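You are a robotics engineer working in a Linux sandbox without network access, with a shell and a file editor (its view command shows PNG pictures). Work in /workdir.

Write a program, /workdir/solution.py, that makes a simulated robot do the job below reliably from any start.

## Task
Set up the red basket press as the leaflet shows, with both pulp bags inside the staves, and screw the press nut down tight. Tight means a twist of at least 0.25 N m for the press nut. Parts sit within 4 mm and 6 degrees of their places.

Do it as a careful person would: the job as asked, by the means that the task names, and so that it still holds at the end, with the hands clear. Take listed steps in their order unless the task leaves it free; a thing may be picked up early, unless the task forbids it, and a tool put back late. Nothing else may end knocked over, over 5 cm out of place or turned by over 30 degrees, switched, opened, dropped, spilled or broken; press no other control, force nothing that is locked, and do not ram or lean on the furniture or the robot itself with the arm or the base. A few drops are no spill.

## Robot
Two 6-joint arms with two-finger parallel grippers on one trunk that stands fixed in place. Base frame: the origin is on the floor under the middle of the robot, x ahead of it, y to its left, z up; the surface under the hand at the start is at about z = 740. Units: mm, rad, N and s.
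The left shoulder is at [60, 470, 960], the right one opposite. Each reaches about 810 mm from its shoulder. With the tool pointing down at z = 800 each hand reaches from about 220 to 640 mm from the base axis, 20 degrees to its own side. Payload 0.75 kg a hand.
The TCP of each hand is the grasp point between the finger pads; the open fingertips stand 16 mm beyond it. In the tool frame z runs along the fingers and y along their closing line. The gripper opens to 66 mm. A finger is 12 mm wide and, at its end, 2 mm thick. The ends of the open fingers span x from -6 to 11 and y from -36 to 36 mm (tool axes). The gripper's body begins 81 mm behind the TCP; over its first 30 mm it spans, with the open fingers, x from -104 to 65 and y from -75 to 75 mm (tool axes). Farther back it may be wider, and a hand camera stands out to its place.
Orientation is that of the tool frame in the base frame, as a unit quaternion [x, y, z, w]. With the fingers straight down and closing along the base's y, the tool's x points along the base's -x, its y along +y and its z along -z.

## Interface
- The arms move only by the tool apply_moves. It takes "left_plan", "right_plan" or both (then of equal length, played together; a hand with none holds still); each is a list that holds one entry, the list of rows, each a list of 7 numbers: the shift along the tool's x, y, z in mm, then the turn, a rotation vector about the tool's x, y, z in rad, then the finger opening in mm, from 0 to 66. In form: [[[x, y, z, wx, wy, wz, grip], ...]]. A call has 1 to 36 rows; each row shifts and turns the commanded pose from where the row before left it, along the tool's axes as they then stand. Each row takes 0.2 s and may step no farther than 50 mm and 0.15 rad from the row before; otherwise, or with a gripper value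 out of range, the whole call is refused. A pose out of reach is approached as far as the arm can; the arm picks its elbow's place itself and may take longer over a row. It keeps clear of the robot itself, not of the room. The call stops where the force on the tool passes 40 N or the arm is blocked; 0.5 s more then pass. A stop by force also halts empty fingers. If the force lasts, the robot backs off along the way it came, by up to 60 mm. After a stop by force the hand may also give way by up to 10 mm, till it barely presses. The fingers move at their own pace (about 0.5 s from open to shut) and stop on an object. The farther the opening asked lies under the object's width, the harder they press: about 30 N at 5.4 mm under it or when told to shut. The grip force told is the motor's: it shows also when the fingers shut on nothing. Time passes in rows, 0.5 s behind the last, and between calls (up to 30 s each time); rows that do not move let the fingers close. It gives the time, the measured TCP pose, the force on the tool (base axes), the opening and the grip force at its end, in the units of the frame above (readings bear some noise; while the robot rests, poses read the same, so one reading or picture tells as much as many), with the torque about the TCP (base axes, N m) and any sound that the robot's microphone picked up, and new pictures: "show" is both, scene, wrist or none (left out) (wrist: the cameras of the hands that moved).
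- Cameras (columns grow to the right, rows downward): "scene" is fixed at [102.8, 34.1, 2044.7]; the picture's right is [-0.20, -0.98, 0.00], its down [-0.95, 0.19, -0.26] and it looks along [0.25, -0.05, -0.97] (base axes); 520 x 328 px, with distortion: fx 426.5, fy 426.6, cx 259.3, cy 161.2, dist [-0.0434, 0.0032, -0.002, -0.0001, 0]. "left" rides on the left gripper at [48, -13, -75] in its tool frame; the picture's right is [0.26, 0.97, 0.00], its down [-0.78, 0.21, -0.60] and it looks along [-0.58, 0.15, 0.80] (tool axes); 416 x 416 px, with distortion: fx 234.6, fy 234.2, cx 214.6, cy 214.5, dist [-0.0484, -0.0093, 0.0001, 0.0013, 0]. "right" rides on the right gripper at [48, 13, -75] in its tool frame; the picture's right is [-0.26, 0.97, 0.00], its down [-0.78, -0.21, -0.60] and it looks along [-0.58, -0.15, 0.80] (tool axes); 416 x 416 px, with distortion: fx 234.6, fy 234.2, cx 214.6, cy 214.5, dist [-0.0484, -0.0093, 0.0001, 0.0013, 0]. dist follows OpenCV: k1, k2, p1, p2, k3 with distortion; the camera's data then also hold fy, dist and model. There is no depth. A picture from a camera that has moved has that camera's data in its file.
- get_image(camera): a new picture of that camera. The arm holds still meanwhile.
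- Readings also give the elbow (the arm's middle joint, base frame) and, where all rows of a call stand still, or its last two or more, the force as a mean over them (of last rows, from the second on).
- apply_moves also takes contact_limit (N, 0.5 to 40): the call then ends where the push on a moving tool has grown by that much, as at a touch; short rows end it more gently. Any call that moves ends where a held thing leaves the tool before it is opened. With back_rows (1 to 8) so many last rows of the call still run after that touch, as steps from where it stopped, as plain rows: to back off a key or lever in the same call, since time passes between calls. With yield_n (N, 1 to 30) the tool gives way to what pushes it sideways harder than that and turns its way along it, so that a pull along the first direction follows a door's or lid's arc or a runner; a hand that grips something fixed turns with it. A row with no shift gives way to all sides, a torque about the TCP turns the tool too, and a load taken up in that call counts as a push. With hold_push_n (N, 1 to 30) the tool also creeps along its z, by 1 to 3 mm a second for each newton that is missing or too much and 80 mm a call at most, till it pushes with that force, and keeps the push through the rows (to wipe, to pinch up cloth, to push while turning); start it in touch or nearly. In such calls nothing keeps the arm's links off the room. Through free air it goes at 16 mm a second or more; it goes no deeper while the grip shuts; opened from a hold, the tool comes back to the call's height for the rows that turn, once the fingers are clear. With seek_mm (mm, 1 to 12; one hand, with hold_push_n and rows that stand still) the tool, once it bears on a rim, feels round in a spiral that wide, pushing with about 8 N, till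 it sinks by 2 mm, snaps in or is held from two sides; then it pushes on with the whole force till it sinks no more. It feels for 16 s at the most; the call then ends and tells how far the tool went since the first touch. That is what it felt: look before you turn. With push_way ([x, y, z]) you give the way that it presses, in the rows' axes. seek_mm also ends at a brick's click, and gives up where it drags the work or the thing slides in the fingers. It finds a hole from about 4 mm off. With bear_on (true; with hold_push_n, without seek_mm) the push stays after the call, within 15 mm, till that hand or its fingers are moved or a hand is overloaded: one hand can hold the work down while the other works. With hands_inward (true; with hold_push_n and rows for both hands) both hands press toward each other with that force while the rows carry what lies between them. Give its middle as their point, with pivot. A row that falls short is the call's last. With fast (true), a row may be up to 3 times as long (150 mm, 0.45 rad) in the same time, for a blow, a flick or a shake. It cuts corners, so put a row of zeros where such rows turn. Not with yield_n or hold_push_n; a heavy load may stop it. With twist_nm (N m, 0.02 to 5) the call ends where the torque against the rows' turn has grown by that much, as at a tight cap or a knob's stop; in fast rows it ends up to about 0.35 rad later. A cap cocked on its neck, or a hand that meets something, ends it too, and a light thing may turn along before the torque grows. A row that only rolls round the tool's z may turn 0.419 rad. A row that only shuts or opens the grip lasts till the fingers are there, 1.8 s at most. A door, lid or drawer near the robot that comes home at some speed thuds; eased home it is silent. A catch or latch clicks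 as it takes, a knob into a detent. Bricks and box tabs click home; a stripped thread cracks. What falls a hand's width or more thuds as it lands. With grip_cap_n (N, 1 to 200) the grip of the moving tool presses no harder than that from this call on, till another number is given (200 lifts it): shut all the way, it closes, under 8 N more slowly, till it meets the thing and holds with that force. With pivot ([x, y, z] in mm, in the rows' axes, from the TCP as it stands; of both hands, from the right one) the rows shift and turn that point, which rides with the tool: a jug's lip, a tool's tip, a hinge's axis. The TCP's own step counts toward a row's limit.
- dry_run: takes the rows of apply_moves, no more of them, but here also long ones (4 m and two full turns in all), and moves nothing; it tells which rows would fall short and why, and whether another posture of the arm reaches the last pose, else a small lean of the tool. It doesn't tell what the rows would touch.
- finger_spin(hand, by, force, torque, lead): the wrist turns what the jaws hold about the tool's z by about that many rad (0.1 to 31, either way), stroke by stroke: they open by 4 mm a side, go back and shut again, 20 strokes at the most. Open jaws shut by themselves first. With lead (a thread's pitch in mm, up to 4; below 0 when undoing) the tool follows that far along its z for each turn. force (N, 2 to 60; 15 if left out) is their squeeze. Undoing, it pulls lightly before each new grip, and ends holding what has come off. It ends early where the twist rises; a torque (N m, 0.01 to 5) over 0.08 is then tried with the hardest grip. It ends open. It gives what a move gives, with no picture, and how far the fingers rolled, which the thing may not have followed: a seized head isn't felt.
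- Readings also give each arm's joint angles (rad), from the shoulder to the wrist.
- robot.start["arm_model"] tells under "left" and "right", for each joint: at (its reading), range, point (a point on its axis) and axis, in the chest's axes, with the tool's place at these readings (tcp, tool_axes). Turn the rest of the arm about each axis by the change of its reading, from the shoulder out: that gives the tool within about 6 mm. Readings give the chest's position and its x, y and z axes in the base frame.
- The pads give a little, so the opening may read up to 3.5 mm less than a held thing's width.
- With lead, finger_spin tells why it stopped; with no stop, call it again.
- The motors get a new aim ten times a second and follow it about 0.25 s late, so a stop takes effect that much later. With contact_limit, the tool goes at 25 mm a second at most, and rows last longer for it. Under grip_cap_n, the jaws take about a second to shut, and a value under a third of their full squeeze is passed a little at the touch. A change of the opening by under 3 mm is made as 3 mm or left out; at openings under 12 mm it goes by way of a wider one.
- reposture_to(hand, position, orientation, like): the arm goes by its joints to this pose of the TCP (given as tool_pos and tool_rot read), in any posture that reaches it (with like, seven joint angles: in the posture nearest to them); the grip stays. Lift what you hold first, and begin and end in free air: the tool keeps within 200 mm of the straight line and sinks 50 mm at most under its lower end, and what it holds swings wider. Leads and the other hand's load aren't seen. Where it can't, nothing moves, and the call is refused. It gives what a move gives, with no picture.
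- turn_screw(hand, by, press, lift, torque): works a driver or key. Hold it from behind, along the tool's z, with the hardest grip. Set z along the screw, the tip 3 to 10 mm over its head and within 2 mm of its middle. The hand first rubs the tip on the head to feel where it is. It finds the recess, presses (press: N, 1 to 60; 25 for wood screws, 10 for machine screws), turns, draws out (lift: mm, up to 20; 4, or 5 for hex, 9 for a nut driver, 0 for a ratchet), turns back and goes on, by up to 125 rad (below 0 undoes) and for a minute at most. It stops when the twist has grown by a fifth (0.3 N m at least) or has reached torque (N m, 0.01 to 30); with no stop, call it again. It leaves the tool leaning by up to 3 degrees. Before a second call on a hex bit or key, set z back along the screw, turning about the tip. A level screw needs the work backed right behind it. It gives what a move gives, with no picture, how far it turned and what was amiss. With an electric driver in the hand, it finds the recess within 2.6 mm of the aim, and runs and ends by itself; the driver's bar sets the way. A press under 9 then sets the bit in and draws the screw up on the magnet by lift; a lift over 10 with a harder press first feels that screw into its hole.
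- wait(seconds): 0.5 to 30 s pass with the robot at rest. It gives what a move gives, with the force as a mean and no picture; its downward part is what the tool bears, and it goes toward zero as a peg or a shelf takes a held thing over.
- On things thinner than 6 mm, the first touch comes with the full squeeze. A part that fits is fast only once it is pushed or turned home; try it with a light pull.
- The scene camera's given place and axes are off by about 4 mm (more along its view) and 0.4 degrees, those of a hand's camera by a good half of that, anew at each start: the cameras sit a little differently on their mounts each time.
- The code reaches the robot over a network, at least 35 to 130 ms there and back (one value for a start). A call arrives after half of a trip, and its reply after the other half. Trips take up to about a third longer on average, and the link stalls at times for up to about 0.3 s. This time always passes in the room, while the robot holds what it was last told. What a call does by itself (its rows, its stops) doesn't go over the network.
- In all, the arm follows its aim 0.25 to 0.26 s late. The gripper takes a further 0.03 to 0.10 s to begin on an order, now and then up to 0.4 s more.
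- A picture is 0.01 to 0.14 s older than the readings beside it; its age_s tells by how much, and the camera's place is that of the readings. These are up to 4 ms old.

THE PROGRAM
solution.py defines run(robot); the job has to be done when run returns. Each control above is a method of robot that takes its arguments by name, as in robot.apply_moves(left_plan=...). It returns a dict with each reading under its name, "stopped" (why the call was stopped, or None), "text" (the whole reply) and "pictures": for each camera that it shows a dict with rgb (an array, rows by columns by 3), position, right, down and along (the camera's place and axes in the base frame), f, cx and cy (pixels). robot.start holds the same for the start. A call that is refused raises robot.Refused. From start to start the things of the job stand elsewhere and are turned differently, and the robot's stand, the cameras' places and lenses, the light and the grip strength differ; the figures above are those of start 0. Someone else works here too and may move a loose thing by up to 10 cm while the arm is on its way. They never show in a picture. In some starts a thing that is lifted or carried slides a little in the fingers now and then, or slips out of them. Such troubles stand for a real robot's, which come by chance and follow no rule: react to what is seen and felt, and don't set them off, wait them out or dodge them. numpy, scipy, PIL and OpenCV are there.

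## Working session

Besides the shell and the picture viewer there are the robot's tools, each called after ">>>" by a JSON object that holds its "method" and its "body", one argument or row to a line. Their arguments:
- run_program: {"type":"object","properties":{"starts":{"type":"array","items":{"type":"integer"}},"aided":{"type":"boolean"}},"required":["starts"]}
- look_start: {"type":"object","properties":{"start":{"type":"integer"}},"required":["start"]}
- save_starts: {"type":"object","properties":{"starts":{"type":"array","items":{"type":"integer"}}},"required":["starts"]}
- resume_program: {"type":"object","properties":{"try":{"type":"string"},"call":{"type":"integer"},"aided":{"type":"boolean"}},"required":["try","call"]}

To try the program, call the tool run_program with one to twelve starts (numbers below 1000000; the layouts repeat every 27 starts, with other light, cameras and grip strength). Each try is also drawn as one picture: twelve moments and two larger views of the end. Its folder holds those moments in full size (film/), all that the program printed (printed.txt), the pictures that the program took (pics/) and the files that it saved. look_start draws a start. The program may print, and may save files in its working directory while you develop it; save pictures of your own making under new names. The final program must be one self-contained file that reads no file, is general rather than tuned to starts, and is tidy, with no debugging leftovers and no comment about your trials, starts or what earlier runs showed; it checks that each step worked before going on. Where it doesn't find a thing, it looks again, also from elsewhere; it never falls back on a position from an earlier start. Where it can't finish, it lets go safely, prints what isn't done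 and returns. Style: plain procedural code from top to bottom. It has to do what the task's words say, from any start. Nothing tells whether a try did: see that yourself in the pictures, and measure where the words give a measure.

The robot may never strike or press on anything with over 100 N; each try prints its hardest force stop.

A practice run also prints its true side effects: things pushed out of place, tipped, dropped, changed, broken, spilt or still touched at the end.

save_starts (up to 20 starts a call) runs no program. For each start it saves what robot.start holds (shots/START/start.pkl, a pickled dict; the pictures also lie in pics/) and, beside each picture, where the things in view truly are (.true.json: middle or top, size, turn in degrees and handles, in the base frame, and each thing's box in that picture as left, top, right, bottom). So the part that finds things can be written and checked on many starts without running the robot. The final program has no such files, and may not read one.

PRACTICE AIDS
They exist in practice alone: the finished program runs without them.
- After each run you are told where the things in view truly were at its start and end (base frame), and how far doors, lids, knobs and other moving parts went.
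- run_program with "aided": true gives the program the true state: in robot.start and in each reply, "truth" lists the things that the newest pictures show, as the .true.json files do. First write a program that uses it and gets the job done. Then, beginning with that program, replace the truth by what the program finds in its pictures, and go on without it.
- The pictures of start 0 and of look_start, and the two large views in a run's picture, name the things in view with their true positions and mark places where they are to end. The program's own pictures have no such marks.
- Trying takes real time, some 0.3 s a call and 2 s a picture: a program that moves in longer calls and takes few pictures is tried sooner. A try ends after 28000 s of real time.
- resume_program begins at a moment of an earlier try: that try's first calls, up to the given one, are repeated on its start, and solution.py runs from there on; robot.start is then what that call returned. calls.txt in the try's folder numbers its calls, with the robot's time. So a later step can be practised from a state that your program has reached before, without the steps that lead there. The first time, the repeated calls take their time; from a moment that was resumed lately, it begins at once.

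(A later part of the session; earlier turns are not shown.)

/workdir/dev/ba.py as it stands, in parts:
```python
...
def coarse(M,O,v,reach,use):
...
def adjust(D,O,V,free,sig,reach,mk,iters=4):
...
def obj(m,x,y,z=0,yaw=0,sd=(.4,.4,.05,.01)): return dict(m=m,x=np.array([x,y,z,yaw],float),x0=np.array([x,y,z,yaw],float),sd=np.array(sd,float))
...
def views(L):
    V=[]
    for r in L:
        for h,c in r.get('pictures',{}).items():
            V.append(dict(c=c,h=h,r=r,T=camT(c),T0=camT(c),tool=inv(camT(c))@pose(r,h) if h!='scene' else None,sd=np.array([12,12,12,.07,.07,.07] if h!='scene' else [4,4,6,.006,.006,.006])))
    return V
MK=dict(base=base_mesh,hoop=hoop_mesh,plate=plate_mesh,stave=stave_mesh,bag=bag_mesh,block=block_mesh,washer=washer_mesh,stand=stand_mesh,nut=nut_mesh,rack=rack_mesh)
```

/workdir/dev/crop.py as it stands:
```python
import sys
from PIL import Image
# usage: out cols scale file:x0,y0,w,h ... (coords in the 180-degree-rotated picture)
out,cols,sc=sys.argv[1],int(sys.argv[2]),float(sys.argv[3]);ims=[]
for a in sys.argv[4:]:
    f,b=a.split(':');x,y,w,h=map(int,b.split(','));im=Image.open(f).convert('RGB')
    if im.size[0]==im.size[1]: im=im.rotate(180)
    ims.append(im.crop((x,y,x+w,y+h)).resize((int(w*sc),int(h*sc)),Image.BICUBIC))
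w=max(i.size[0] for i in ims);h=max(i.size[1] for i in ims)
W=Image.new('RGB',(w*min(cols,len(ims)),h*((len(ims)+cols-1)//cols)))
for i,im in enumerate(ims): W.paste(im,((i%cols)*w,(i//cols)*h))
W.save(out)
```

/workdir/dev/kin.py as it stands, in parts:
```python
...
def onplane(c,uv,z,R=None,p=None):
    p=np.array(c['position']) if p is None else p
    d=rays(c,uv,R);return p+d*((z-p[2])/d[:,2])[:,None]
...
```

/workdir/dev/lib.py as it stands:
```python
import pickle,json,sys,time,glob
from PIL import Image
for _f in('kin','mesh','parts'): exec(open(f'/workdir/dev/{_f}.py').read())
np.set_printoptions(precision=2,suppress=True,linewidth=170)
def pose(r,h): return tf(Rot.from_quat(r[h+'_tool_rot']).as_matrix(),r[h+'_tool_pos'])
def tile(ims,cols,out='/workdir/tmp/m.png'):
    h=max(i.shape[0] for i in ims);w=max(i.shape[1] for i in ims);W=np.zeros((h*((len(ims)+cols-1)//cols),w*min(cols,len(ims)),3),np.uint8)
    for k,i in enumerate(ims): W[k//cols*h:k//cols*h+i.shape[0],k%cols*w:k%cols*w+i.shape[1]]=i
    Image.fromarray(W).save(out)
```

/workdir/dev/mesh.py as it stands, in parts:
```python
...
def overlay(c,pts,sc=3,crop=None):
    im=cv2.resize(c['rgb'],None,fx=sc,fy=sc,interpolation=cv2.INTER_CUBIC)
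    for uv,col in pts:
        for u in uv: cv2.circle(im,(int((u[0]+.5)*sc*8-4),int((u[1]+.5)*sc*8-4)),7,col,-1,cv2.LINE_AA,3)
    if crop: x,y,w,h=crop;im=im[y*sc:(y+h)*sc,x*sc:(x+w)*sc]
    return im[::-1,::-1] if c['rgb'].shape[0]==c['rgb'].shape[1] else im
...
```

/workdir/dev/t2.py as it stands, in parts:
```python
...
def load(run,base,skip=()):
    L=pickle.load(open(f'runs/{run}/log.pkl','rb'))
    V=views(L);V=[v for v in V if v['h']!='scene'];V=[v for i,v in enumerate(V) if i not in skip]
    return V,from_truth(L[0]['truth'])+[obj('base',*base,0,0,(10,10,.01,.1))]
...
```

View /workdir/tmp/m.png

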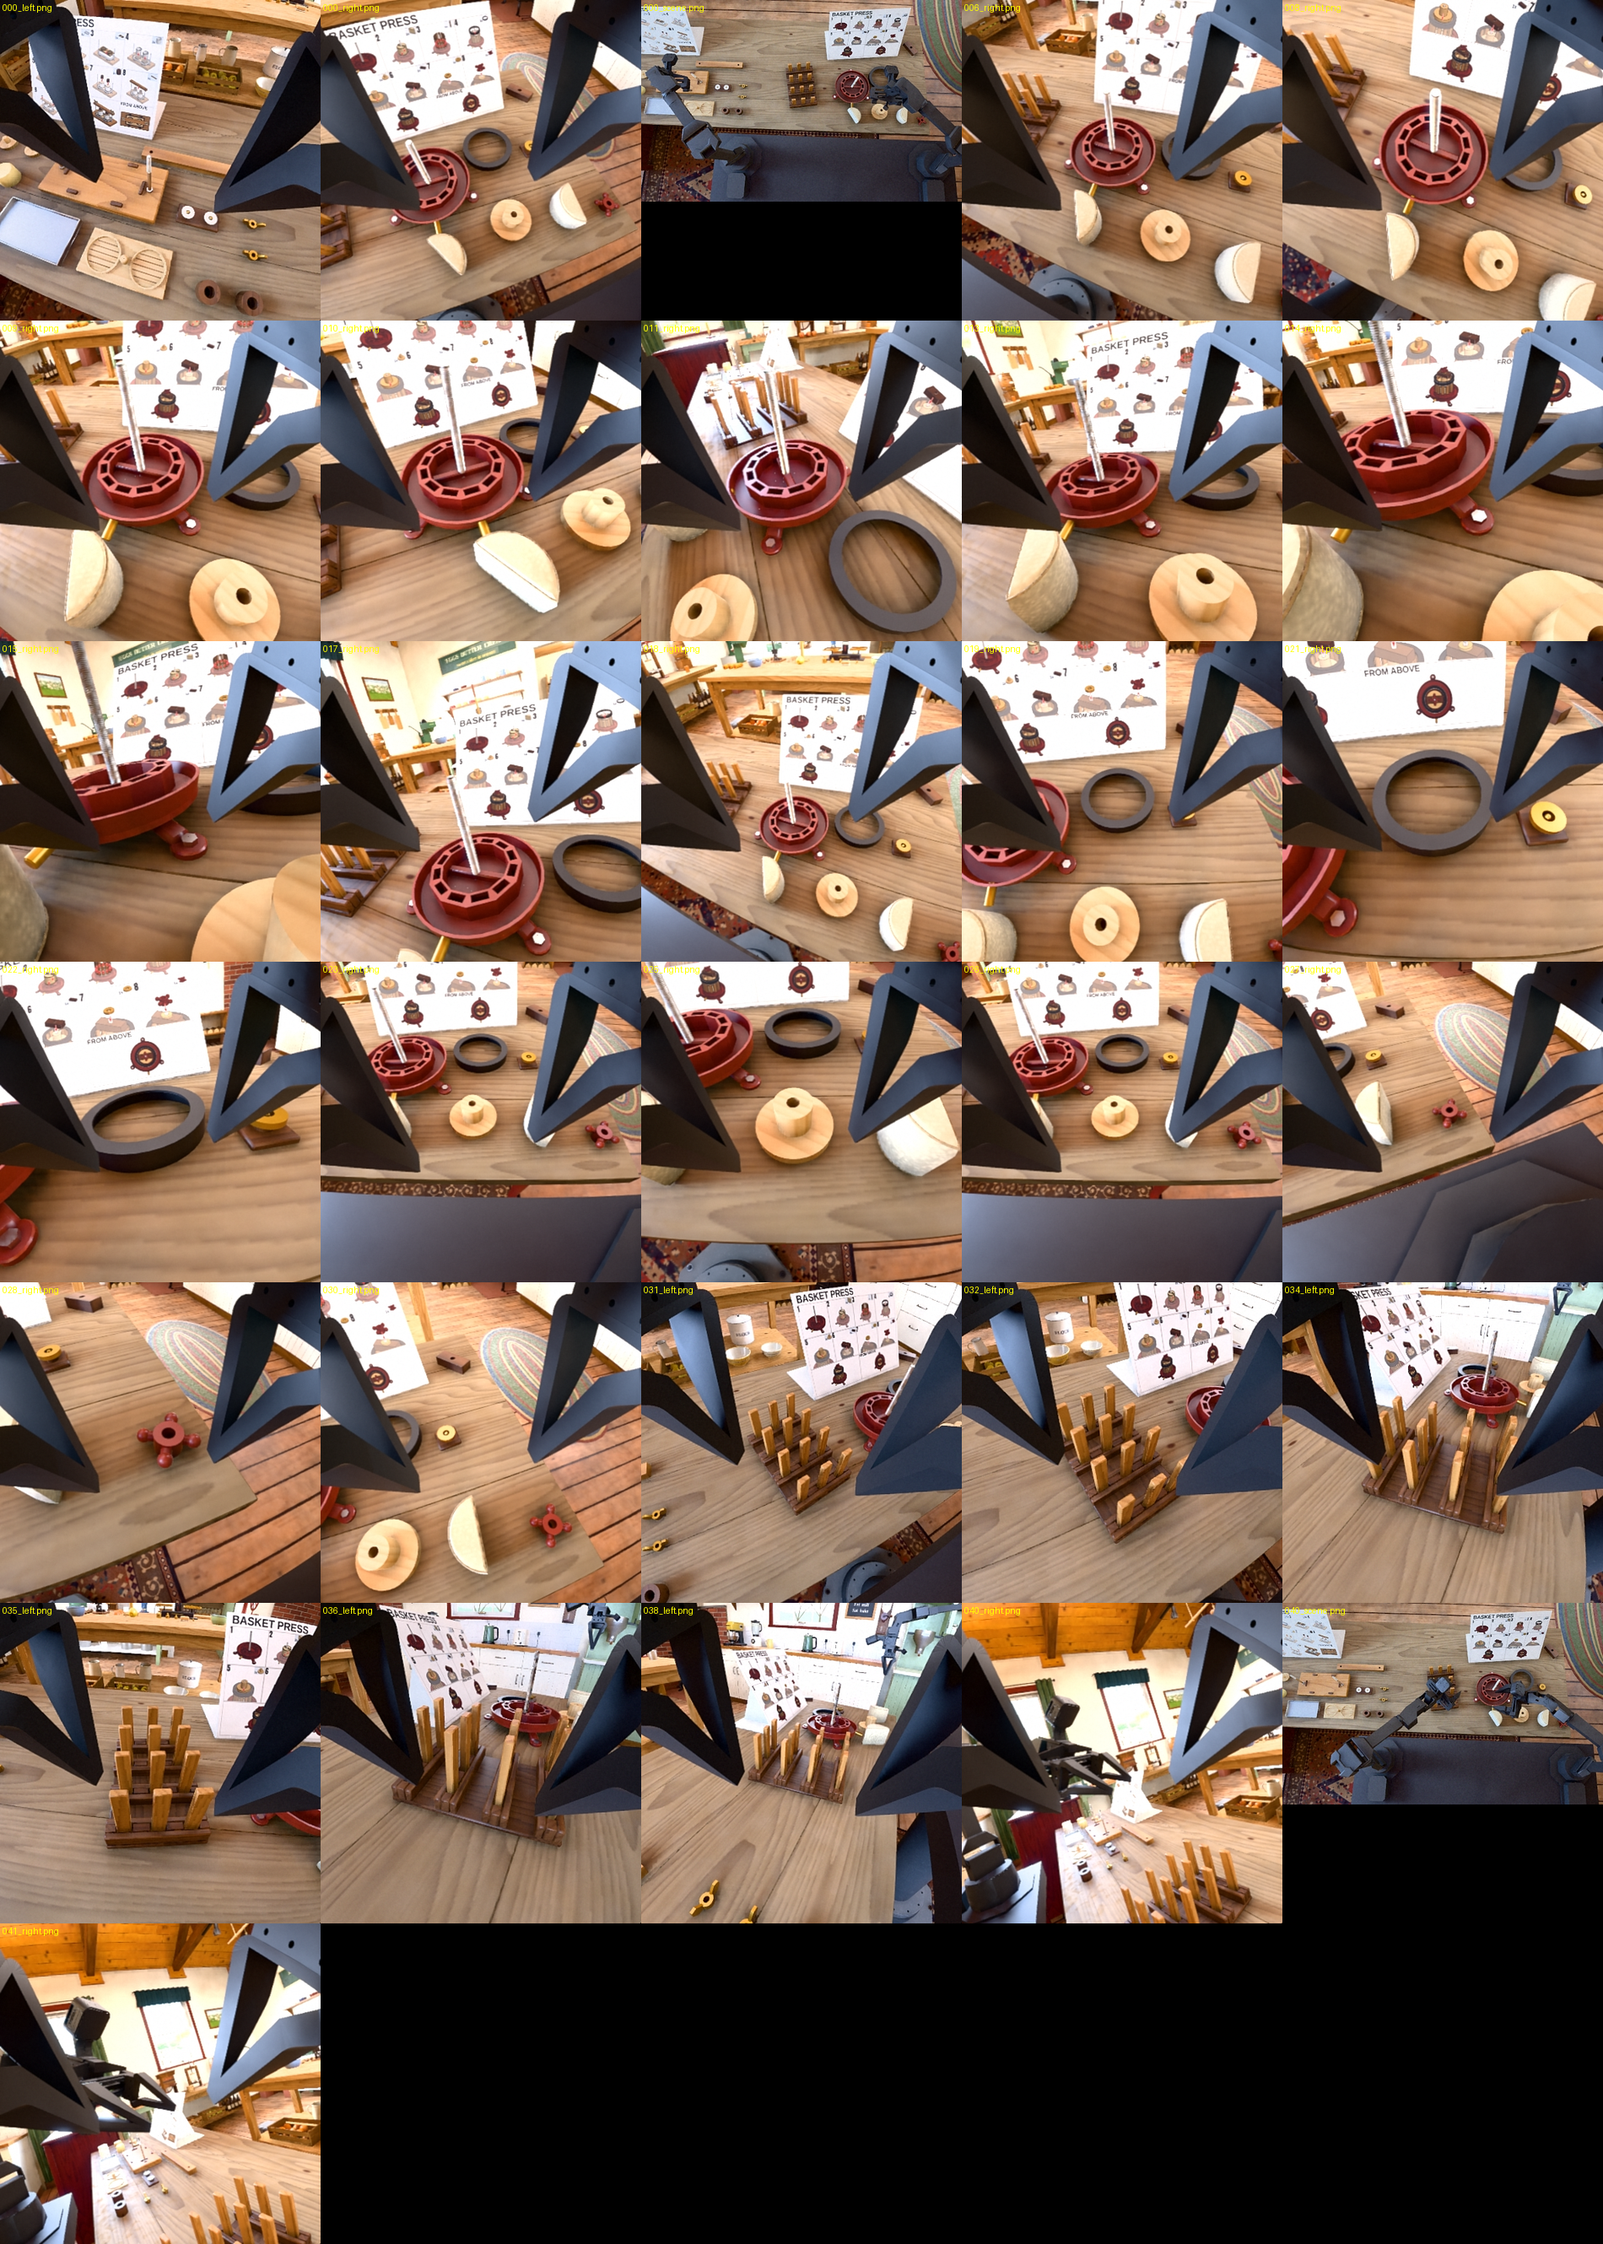

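```bash
cd /workdir; export OMP_NUM_THREADS=1 OPENBLAS_NUM_THREADS=1; cat dev/t2.py | head -60; cat > tmp/a.py <<'E'
exec(open('/workdir/dev/ba.py').read())
for f in ['tmp/ba006_start11.pkl','tmp/ba004_start0.pkl']:
    D,O,V=pickle.load(open(f,'rb'))[:3]
    print({k:round(v,2) for k,v in D.items()})
    for o in O: print(o['m'],o['x'])
    for i,v in enumerate(V): print(i,v['h'],v['T'][:3,3],[(a,n,round(q,2)) for a,n,q,_ in v['q'] if a!='stave'])
E
python tmp/a.py
```

```text
exec(open('/workdir/dev/ba.py').read())
GAMMA=float(sys.argv[1])
def load(run,base,skip=()):
    L=pickle.load(open(f'runs/{run}/log.pkl','rb'))
    V=views(L);V=[v for v in V if v['h']!='scene'];V=[v for i,v in enumerate(V) if i not in skip]
    return V,from_truth(L[0]['truth'])+[obj('base',*base,0,0,(10,10,.01,.1))]
D=dict(DIM)
for run,base,skip in(('006_start11',(470,-101),(0,1,8,9,19,27,28)),('004_start0',(485,-45),(0,1,2,3,4,10,11,12))):
    V,O=load(run,base,skip)
    M={k:f(D) for k,f in MK.items()}
    for v in V: coarse(M,O,v,26,('base','hoop','plate','bag','stave'))
    free='Rt wt ht hb hf ao ai hr rs sw st rib hrib rsp hs rb hbolt hi hub hp ph'.split()
    for sig,reach,fr in((3,8,[]),(2,6,[]),(1.5,5,[]),(1.2,4,free),(1,4,free),(.7,3,free),(.7,3,free),(.7,3,free)):
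        sd=adjust(D,O,V,fr,sig,reach,MK)
    print(sig,' '.join(f'{k}={D[k]:.1f}' for k in free),O[-1]['x'])
    pickle.dump((D,O,V),open(f'tmp/ba{run}.pkl','wb'))
    if len(sys.argv)>2:
      for v in V:
        d=v['T']@inv(v['T0']);print(v['h'],v['T'][:3,3]-v['T0'][:3,3],np.degrees(Rot.from_matrix(d[:3,:3]).as_rotvec()),round(sum(a[1]*a[2] for a in v['q'])/(1+sum(a[1] for a in v['q'])),2))
      if run[2]=='6': tile([overlay(v['c'],[(np.concatenate(v['pts'])[::2],(0,255,0))],2,(90,90,240,240)) for v in [V[i] for i in(1,3,6,9,12,20)]],3)
{'Rt': np.float64(95.61), 'wt': np.float64(3.13), 'ht': np.float64(45.65), 'hb': np.float64(28.32), 'hf': np.float64(29.07), 'ao': np.float64(65.41), 'ai': np.float64(47.71), 'hr': np.float64(55.99), 'rs': np.float64(56.14), 'sw': np.float64(22.04), 'st': np.float64(10.76), 'rib': np.float64(8.6), 'hrib': np.float64(41.75), 'rsp': np.float64(5.86), 'hs': np.float64(201.54), 'rb': np.float64(116.7), 'hbolt': np.float64(4.83), 'hi': np.float64(53.61), 'hub': np.float64(20.21), 'hp': np.float64(14.12), 'ph': np.float64(6.61), 'bl': 84.0, 'bw': 32.0, 'bh': 24.0, 'bho': 7.5, 'wr': 20.0, 'wz': 16.0, 'wh': 6.0, 'who': 7.0, 'sa': 50.0, 'sh': 8.0, 'nr': 15.0, 'nh': 24.0, 'nho': 6.5, 'na': 26.0, 'nz': 16.0, 'nb': 7.5, 'nn': 4.5, 'rl': 222.0, 'rw': 150.0, 'rh': 28.0, 'rt': 8.0, 'rr': 28.0}
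stave [362.69 218.98   8.     0.16]
stave [370.61 169.58   8.     0.16]
stave [377.91 119.69   8.     0.16]
stave [427.84 229.37   8.     0.16]
stave [435.8  180.02   8.     0.16]
stave [443.74 130.9    8.01   0.16]
stave [493.35 239.76   8.01   0.16]
stave [501.26 190.26   8.     0.16]
stave [509.34 141.19   8.     0.16]
stave [559.11 250.01   8.     0.16]
stave [566.63 201.3    8.     0.16]
stave [574.1  151.44   8.     0.16]
bag [ 314.68 -117.98   -0.01   -1.01]
bag [ 321.53 -372.73   -0.      1.43]
hoop [ 539.   -271.12   -0.01    3.  ]
plate [ 338.59 -257.33    0.01    1.08]
base [ 469.81 -100.45    0.     -0.  ]
0 right [ 247.89 -215.76 1107.99] [('bag', 80, np.float64(0.61)), ('bag', 82, np.float64(0.55)), ('hoop', 43, np.float64(0.74)), ('plate', 105, np.float64(0.79)), ('base', 722, np.float64(0.72))]
1 right [ 353.37 -146.59 1079.68] [('bag', 85, np.float64(0.69)), ('bag', 58, np.float64(0.47)), ('hoop', 69, np.float64(0.67)), ('plate', 114, np.float64(0.71)), ('base', 993, np.float64(0.66))]
2 right [ 288.95 -211.64  977.32] [('bag', 118, np.float64(0.58)), ('hoop', 97, np.float64(0.73)), ('plate', 135, np.float64(0.73)), ('base', 970, np.float64(0.72))]
3 right [266.65 -66.88 982.53] [('bag', 159, np.float64(0.57)), ('hoop', 56, np.float64(0.75)), ('plate', 129, np.float64(0.68)), ('base', 975, np.float64(0.71))]
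4 right [ 432.38 -323.1   973.29] [('bag', 28, np.float64(0.28)), ('hoop', 315, np.float64(0.65)), ('plate', 119, np.float64(0.76)), ('base', 859, np.float64(0.73))]
5 right [ 251.09 -242.67  935.25] [('bag', 129, np.float64(0.44)), ('hoop', 101, np.float64(0.78)), ('plate', 160, np.float64(0.74)), ('base', 750, np.float64(0.72))]
6 right [ 295.79 -219.28  981.26] [('bag', 18, np.float64(0.29)), ('hoop', 199, np.float64(0.74)), ('base', 1037, np.float64(0.71))]
7 right [ 207.91 -256.45 1189.5 ] [('bag', 62, np.float64(0.69)), ('bag', 66, np.float64(0.6)), ('hoop', 104, np.float64(0.72)), ('plate', 87, np.float64(0.83)), ('base', 536, np.float64(0.73))]
8 right [ 341.29 -288.23 1032.2 ] [('bag', 40, np.float64(0.59)), ('bag', 72, np.float64(0.55)), ('hoop', 188, np.float64(0.72)), ('plate', 99, np.float64(0.83)), ('base', 331, np.float64(0.64))]
9 right [ 418.82 -295.87  921.67] [('hoop', 373, np.float64(0.67)), ('base', 102, np.float64(0.22))]
10 right [ 372.1  -323.13  854.92] [('hoop', 355, np.float64(0.75)), ('base', 20, np.float64(0.3))]
11 right [ 140.56 -273.78 1036.35] [('hoop', 121, np.float64(0.81)), ('plate', 113, np.float64(0.79)), ('base', 421, np.float64(0.71))]
12 right [ 224.57 -264.07  930.02] [('bag', 22, np.float64(0.34)), ('bag', 87, np.float64(0.4)), ('hoop', 215, np.float64(0.76)), ('plate', 195, np.float64(0.79)), ('base', 300, np.float64(0.72))]
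13 right [ 142.14 -273.08 1037.88] [('bag', 12, np.float64(0.6)), ('hoop', 122, np.float64(0.81)), ('plate', 113, np.float64(0.79)), ('base', 434, np.float64(0.71))]
14 right [ 124.54 -435.48 1022.9 ] [('bag', 85, np.float64(0.72)), ('hoop', 37, np.float64(0.78))]
15 right [ 294.6  -388.19 1041.62] [('bag', 85, np.float64(0.68)), ('hoop', 59, np.float64(0.78)), ('plate', 122, np.float64(0.82)), ('base', 37, np.float64(0.63))]
16 left [ 252.51  283.39 1146.85] [('base', 92, np.float64(0.71))]
17 left [ 302.62  259.02 1070.71] [('base', 67, np.float64(0.71))]
18 left [ 389.99  372.64 1026.15] [('bag', 12, np.float64(0.71)), ('hoop', 30, np.float64(0.62)), ('plate', 17, np.float64(0.85)), ('base', 258, np.float64(0.72))]
19 left [ 247.28  173.59 1031.91] [('base', 72, np.float64(0.5))]
20 left [401.38 400.33 929.67] [('bag', 14, np.float64(0.53)), ('base', 166, np.float64(0.5))]
21 left [ 330.88  552.25 1045.86] [('bag', 35, np.float64(0.69)), ('bag', 14, np.float64(0.62)), ('hoop', 12, np.float64(0.6)), ('plate', 20, np.float64(0.79)), ('base', 118, np.float64(0.72))]
{'Rt': np.float64(94.02), 'wt': np.float64(4.34), 'ht': np.float64(44.24), 'hb': np.float64(28.15), 'hf': np.float64(27.24), 'ao': np.float64(65.25), 'ai': np.float64(47.68), 'hr': np.float64(56.92), 'rs': np.float64(56.08), 'sw': np.float64(22.03), 'st': np.float64(10.62), 'rib': np.float64(7.71), 'hrib': np.float64(42.35), 'rsp': np.float64(5.78), 'hs': np.float64(195.37), 'rb': np.float64(113.54), 'hbolt': np.float64(3.8), 'hi': np.float64(53.53), 'hub': np.float64(20.01), 'hp': np.float64(15.36), 'ph': np.float64(6.66), 'bl': 84.0, 'bw': 32.0, 'bh': 24.0, 'bho': 7.5, 'wr': 20.0, 'wz': 16.0, 'wh': 6.0, 'who': 7.0, 'sa': 50.0, 'sh': 8.0, 'nr': 15.0, 'nh': 24.0, 'nho': 6.5, 'na': 26.0, 'nz': 16.0, 'nb': 7.5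, 'nn': 4.5, 'rl': 222.0, 'rw': 150.0, 'rh': 28.0, 'rt': 8.0, 'rr': 28.0}
stave [411.   277.     8.    -0.07]
stave [407.   227.     8.    -0.07]
stave [404.   177.     8.    -0.07]
stave [477.   272.     8.    -0.07]
stave [473.   222.     8.    -0.07]
stave [470.   172.     8.    -0.07]
stave [543.   267.     8.    -0.07]
stave [539.   217.     8.    -0.07]
stave [535.   168.     8.    -0.07]
stave [608.   263.     8.    -0.07]
stave [605.   213.     8.    -0.07]
stave [601.   163.     8.    -0.07]
bag [466.21  80.    -0.    -1.32]
bag [310.69 -53.47  -0.01   0.66]
hoop [ 559.12 -223.99   -0.      1.69]
plate [ 392.87 -203.08    0.01    3.3 ]
base [470.28 -48.75  -0.    -0.  ]
0 right [ 410.09 -139.71 1116.07] [('bag', 18, np.float64(0.44)), ('hoop', 162, np.float64(0.71)), ('plate', 93, np.float64(0.78)), ('base', 728, np.float64(0.61))]
1 right [ 367.85  -90.05 1141.46] [('bag', 72, np.float64(0.51)), ('hoop', 143, np.float64(0.73)), ('plate', 96, np.float64(0.77)), ('base', 585, np.float64(0.63))]
2 right [ 236.43  -87.09 1113.02] [('bag', 94, np.float64(0.52)), ('hoop', 126, np.float64(0.75)), ('plate', 93, np.float64(0.77)), ('base', 597, np.float64(0.68))]
3 right [240.8  -90.42 990.61] [('bag', 150, np.float64(0.55)), ('hoop', 148, np.float64(0.72)), ('plate', 75, np.float64(0.75)), ('base', 741, np.float64(0.67))]
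4 right [ 243.41 -289.93  977.8 ] [('hoop', 159, np.float64(0.69)), ('plate', 40, np.float64(0.86))]
```

```bash
cd /workdir; P=runs/006_start11/pics; python dev/crop.py tmp/m.png 3 5 $P/028_right.png:160,150,110,110 $P/030_right.png:250,260,110,110 $P/027_right.png:160,140,110,110 $P/021_right.png:290,180,110,110 $P/022_right.png:290,160,110,110 $P/030_right.png:120,60,110,160  $P/028_right.png:20,0,140,150 $P/027_right.png:60,40,110,110 $P/019_right.png:306,40,110,110
```

```text
(no output)
```

View /workdir/tmp/m.png

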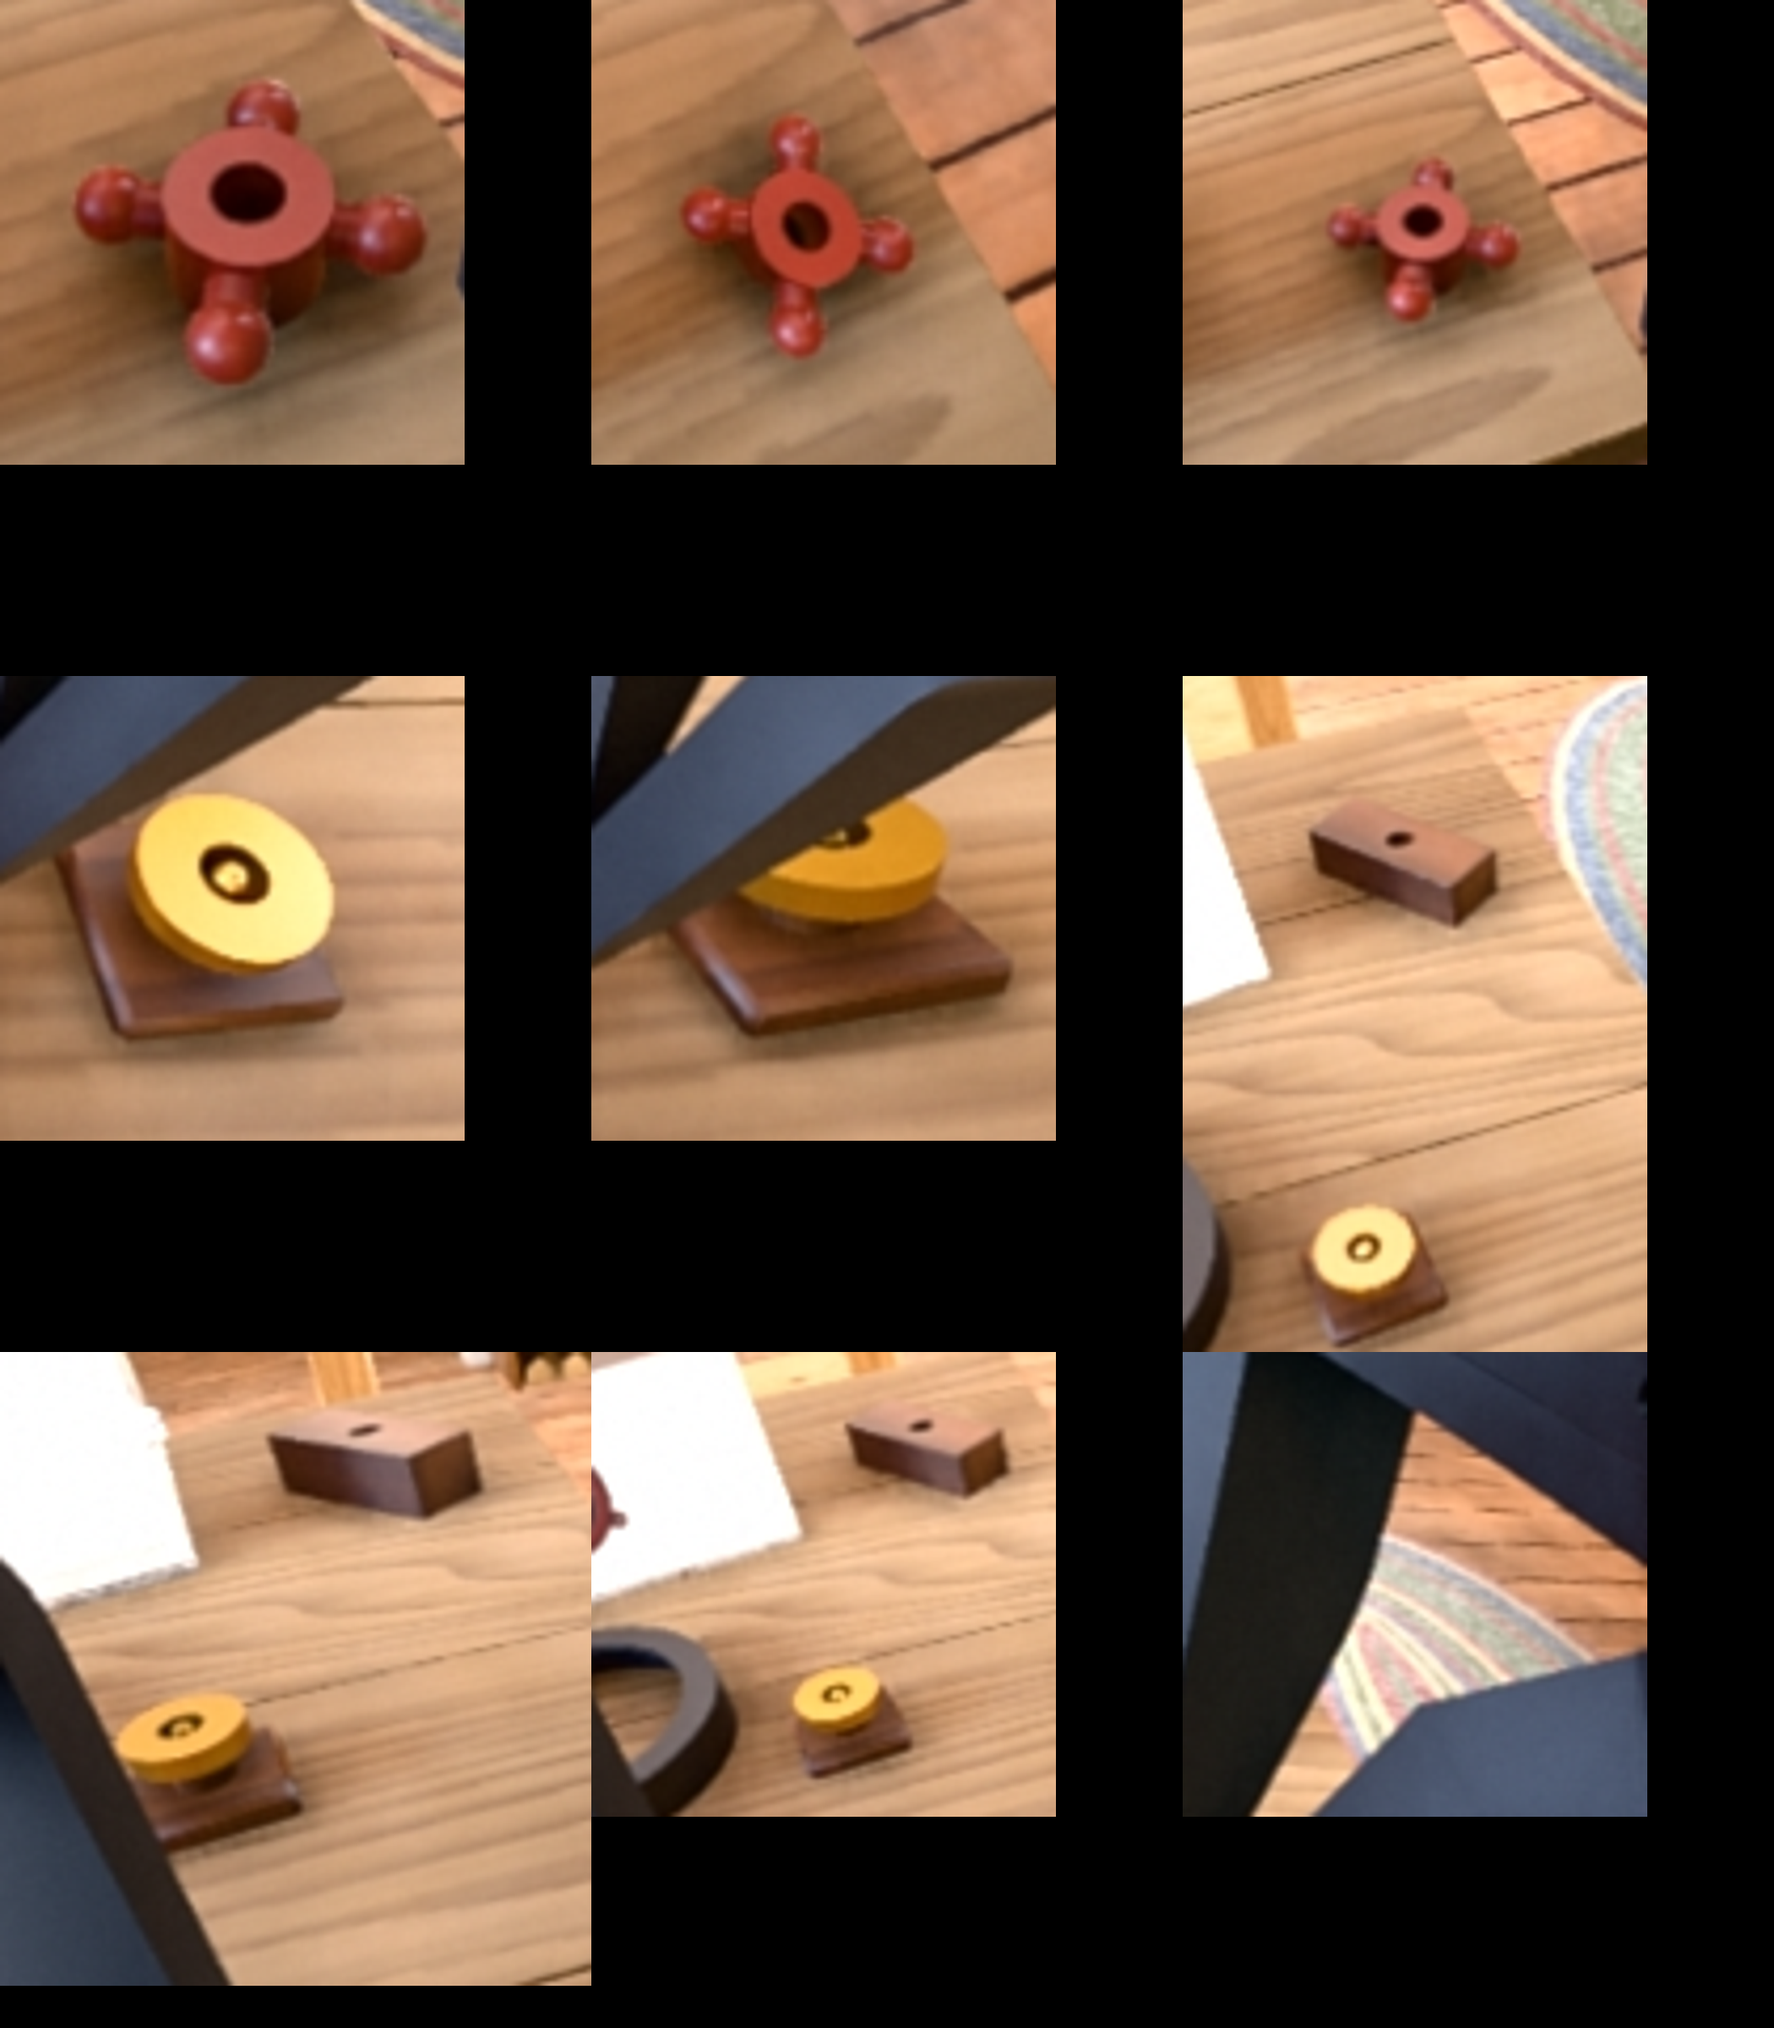

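```bash
cd /workdir; export OMP_NUM_THREADS=1 OPENBLAS_NUM_THREADS=1; cat > dev/t6.py <<'E'
exec(open('/workdir/dev/ba.py').read())
D,O,V=pickle.load(open('tmp/ba006_start11.pkl','rb'))
v=V[15];c=v['c']
def at_(x,y,z,v=v): return onplane(v['c'],[[415-x+.5,415-y+.5]],740+z,v['T'][:3,:3],v['T'][:3,3])[0]
k=4.267
nut=at_(301.1,313.7,24);b=at_((897-597)/k+250,248/k+260,17);print(nut,b-nut)
w=at_(162.9,195.2,22);bl=at_(171.3,98.4,24);c1=at_((1323-1194)/k+120,(840-683)/k+60,24);c2=at_((1466-1194)/k+120,(895-683)/k+60,24);print(w,bl,c1,c2)
s1=at_((1348-1194)/k+120,(1352-683)/k+60,4);s2=at_((1463-1194)/k+120,(1312-683)/k+60,4);print(s1,s2)
sd=(10,10,.02,.3)
O+= [obj('nut',*nut[:2],0,np.arctan2(*(b-nut)[[1,0]]),sd),obj('washer',*w[:2],16,0,(10,10,5,.01)),obj('stand',*w[:2],0,np.arctan2(*(s2-s1)[[1,0]]),sd),obj('block',*bl[:2],0,np.arctan2(*(c2-c1)[[1,0]])+np.pi/2,sd)]
L=pickle.load(open('runs/006_start11/log.pkl','rb'));V0=[u for u in views(L) if u['h']!='scene']
x=V0[19];x['T']=V[14]['T']@inv(V[14]['T0'])@x['T0'];V.append(x)
M={k:f(D) for k,f in MK.items()};coarse(M,O,x,16,('nut','washer','block'))
free='bl bw bho wr wh who sa sh nr nh nho na nz nb nn'.split()
for sig,reach,fr in((3,8,[]),(2,6,[]),(1.5,5,free),(1.2,4,free),(1,4,free),(.7,3,free),(.7,3,free),(.7,3,free)):
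    sd=adjust(D,O,V,fr,sig,reach,MK)
    print(sig,' '.join(f'{k}={D[k]:.1f}' for k in free),O[-3]['x'])
print(sd[:len(free)])
for o in O[-4:]: print(o['m'],o['x'])
pickle.dump((D,O,V),open('tmp/ba006b.pkl','wb'))
tile([overlay(v['c'],[(np.concatenate(v['pts']),(0,255,0))],3) for v in [V[i] for i in(9,15,-1,14)]],2)
E
python dev/t6.py
```

```text
[ 296.59 -489.82  764.  ] [-11.45 -20.    -7.  ]
[ 503.47 -386.99  762.  ] [ 733.33 -460.66  764.  ] [ 756.91 -421.23  764.  ] [ 686.51 -473.52  764.  ]
[ 482.49 -368.1   744.  ] [ 484.17 -410.19  744.  ]
3 bl=84.0 bw=32.0 bho=7.5 wr=20.0 wh=6.0 who=7.0 sa=50.0 sh=8.0 nr=15.0 nh=24.0 nho=6.5 na=26.0 nz=16.0 nb=7.5 nn=4.5 [ 505.65 -388.41   15.13    0.  ]
2 bl=84.0 bw=32.0 bho=7.5 wr=20.0 wh=6.0 who=7.0 sa=50.0 sh=8.0 nr=15.0 nh=24.0 nho=6.5 na=26.0 nz=16.0 nb=7.5 nn=4.5 [ 505.93 -389.06   15.61    0.  ]
1.5 bl=86.8 bw=33.3 bho=6.8 wr=17.3 wh=6.5 who=6.7 sa=47.6 sh=6.1 nr=14.3 nh=22.5 nho=6.5 na=24.1 nz=13.7 nb=6.4 nn=4.5 [ 503.89 -388.09   16.     -0.  ]
1.2 bl=88.4 bw=34.9 bho=6.8 wr=16.9 wh=5.0 who=6.5 sa=44.9 sh=5.9 nr=14.3 nh=22.0 nho=6.5 na=23.8 nz=13.2 nb=6.8 nn=4.8 [ 503.49 -388.     17.56   -0.  ]
1 bl=88.7 bw=35.8 bho=6.7 wr=16.8 wh=4.7 who=6.4 sa=42.9 sh=6.1 nr=14.2 nh=22.0 nho=6.5 na=23.6 nz=13.3 nb=6.8 nn=4.8 [ 502.96 -387.72   18.3     0.  ]
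0.7 bl=88.8 bw=36.1 bho=6.7 wr=16.9 wh=5.1 who=6.4 sa=41.6 sh=5.6 nr=14.1 nh=22.2 nho=6.4 na=23.4 nz=13.6 nb=6.8 nn=4.9 [ 502.67 -387.64   17.9     0.  ]
0.7 bl=88.8 bw=36.1 bho=6.9 wr=16.7 wh=5.3 who=6.5 sa=40.5 sh=5.3 nr=14.0 nh=22.3 nho=6.5 na=23.4 nz=13.8 nb=6.8 nn=5.0 [ 502.92 -387.34   17.62    0.  ]
0.7 bl=88.7 bw=36.0 bho=6.9 wr=16.8 wh=5.1 who=6.4 sa=39.8 sh=5.1 nr=14.1 nh=22.2 nho=6.5 na=23.5 nz=13.7 nb=6.8 nn=5.0 [ 503.28 -387.4    17.42    0.  ]
[1.1  0.91 1.06 0.17 0.41 0.24 0.36 0.32 0.13 0.49 0.17 0.2  0.49 0.11 0.19]
nut [ 296.52 -490.24   -0.     -2.08]
washer [ 503.28 -387.4    17.42    0.  ]
stand [ 502.01 -389.36    0.     -1.47]
block [ 733.11 -461.09    0.     -0.94]
```

View /workdir/tmp/m.png

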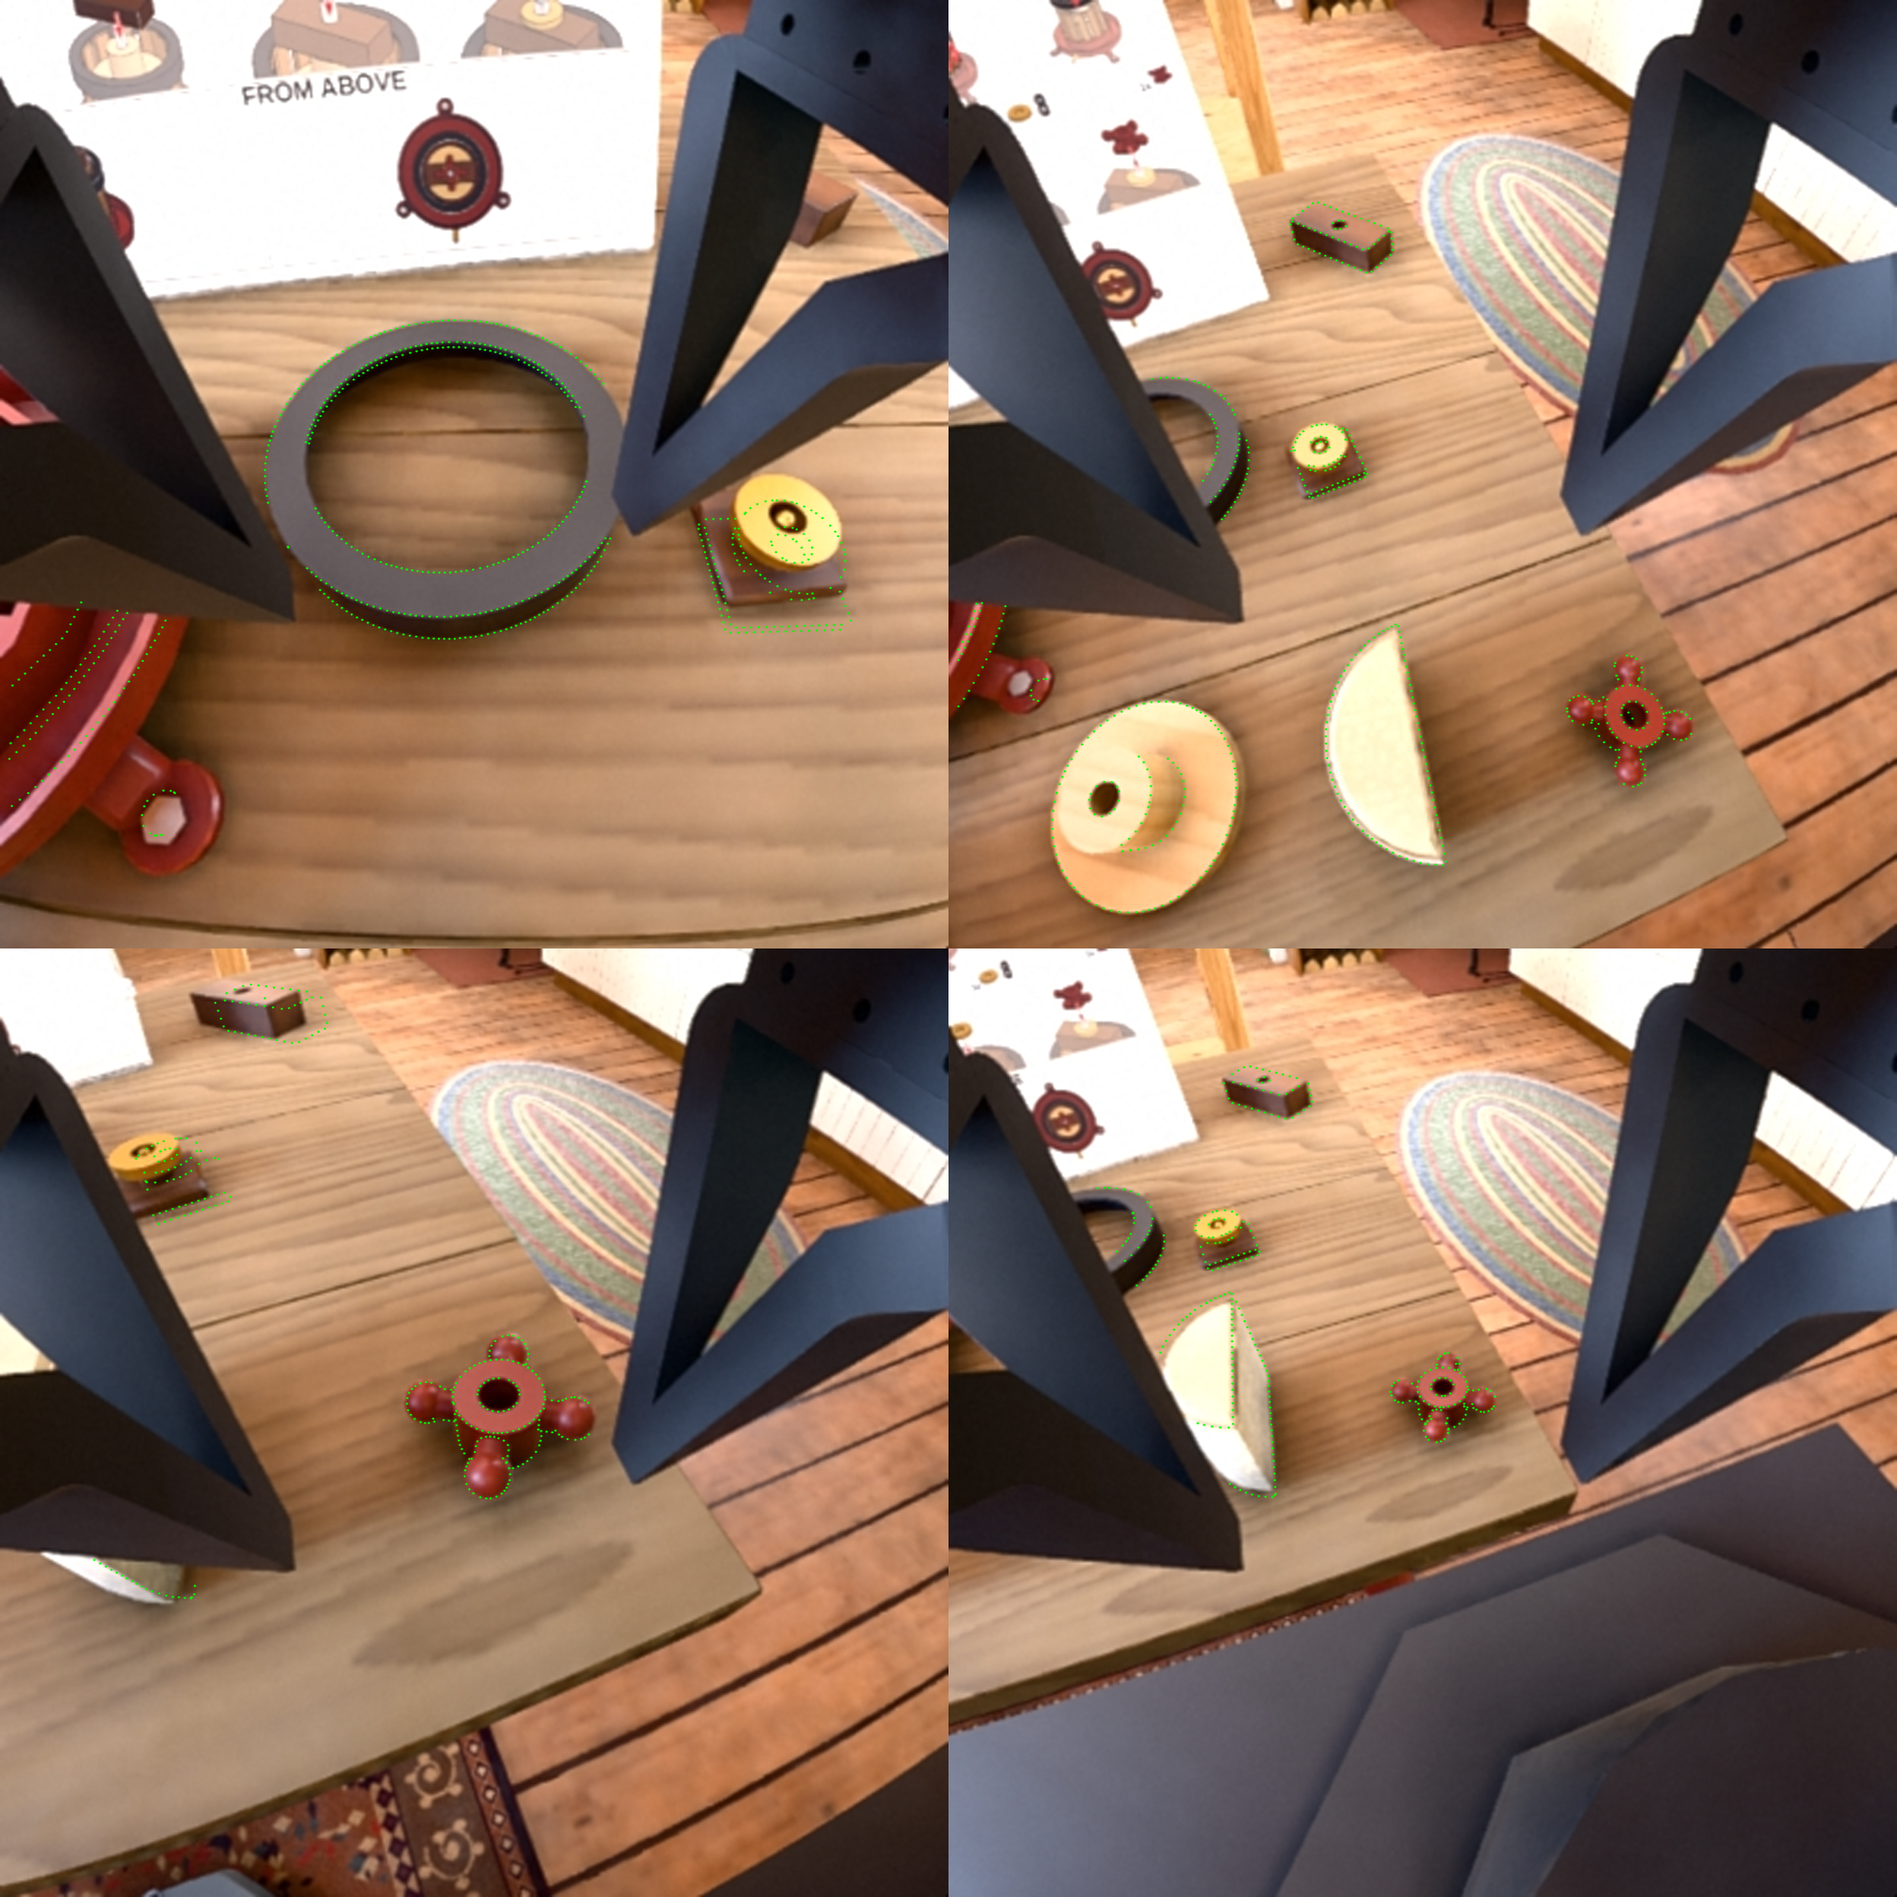

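```bash
cd /workdir; cat > tmp/a.py <<'E'
import pickle,glob,json
seen={}
for f in glob.glob('runs/*/log.pkl'):
    for r in pickle.load(open(f,'rb')):
        for t in r.get('truth',[]) or []:
            seen.setdefault(t['name'],(f,t))
for f in glob.glob('shots/*/pics/*.true.json'):
    for t in json.load(open(f))['things']: seen.setdefault(t['name'],(f,t))
for k,(f,t) in seen.items(): print(f,t)
E
python tmp/a.py; cat runs/006_start11/calls.txt | head -5; grep -n "truth\|true" runs/006_start11/printed.txt | head
```

```text
runs/007_start22/log.pkl {'name': 'oak stave', 'centre': [402.0, 276.0, 803.0], 'size': [21.0, 10.0, 110.0], 'yaw': -87.0, 'tilt': 0, 'foot_top_z': [748.0, 858.0]}
runs/007_start22/log.pkl {'name': 'pulp bag', 'centre': [372.0, 28.0, 775.0], 'size': [89.0, 37.0, 70.0], 'yaw': -60.0, 'tilt': 0, 'foot_top_z': [740.0, 810.0]}
runs/007_start22/log.pkl {'name': 'iron hoop', 'centre': [562.0, -224.0, 751.0], 'size': [136.0, 136.0, 22.0], 'yaw': 100.0, 'tilt': 0, 'foot_top_z': [740.0, 762.0]}
runs/007_start22/log.pkl {'name': 'pressing plate', 'centre': [386.0, -225.0, 765.0], 'size': [90.0, 90.0, 50.0], 'yaw': -173.0, 'tilt': 0, 'foot_top_z': [740.0, 790.0]}
1 0.8 s apply_moves
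2 1.5 s apply_moves
3 2.2 s apply_moves
4 3.0 s apply_moves
5 3.7 s apply_moves
```

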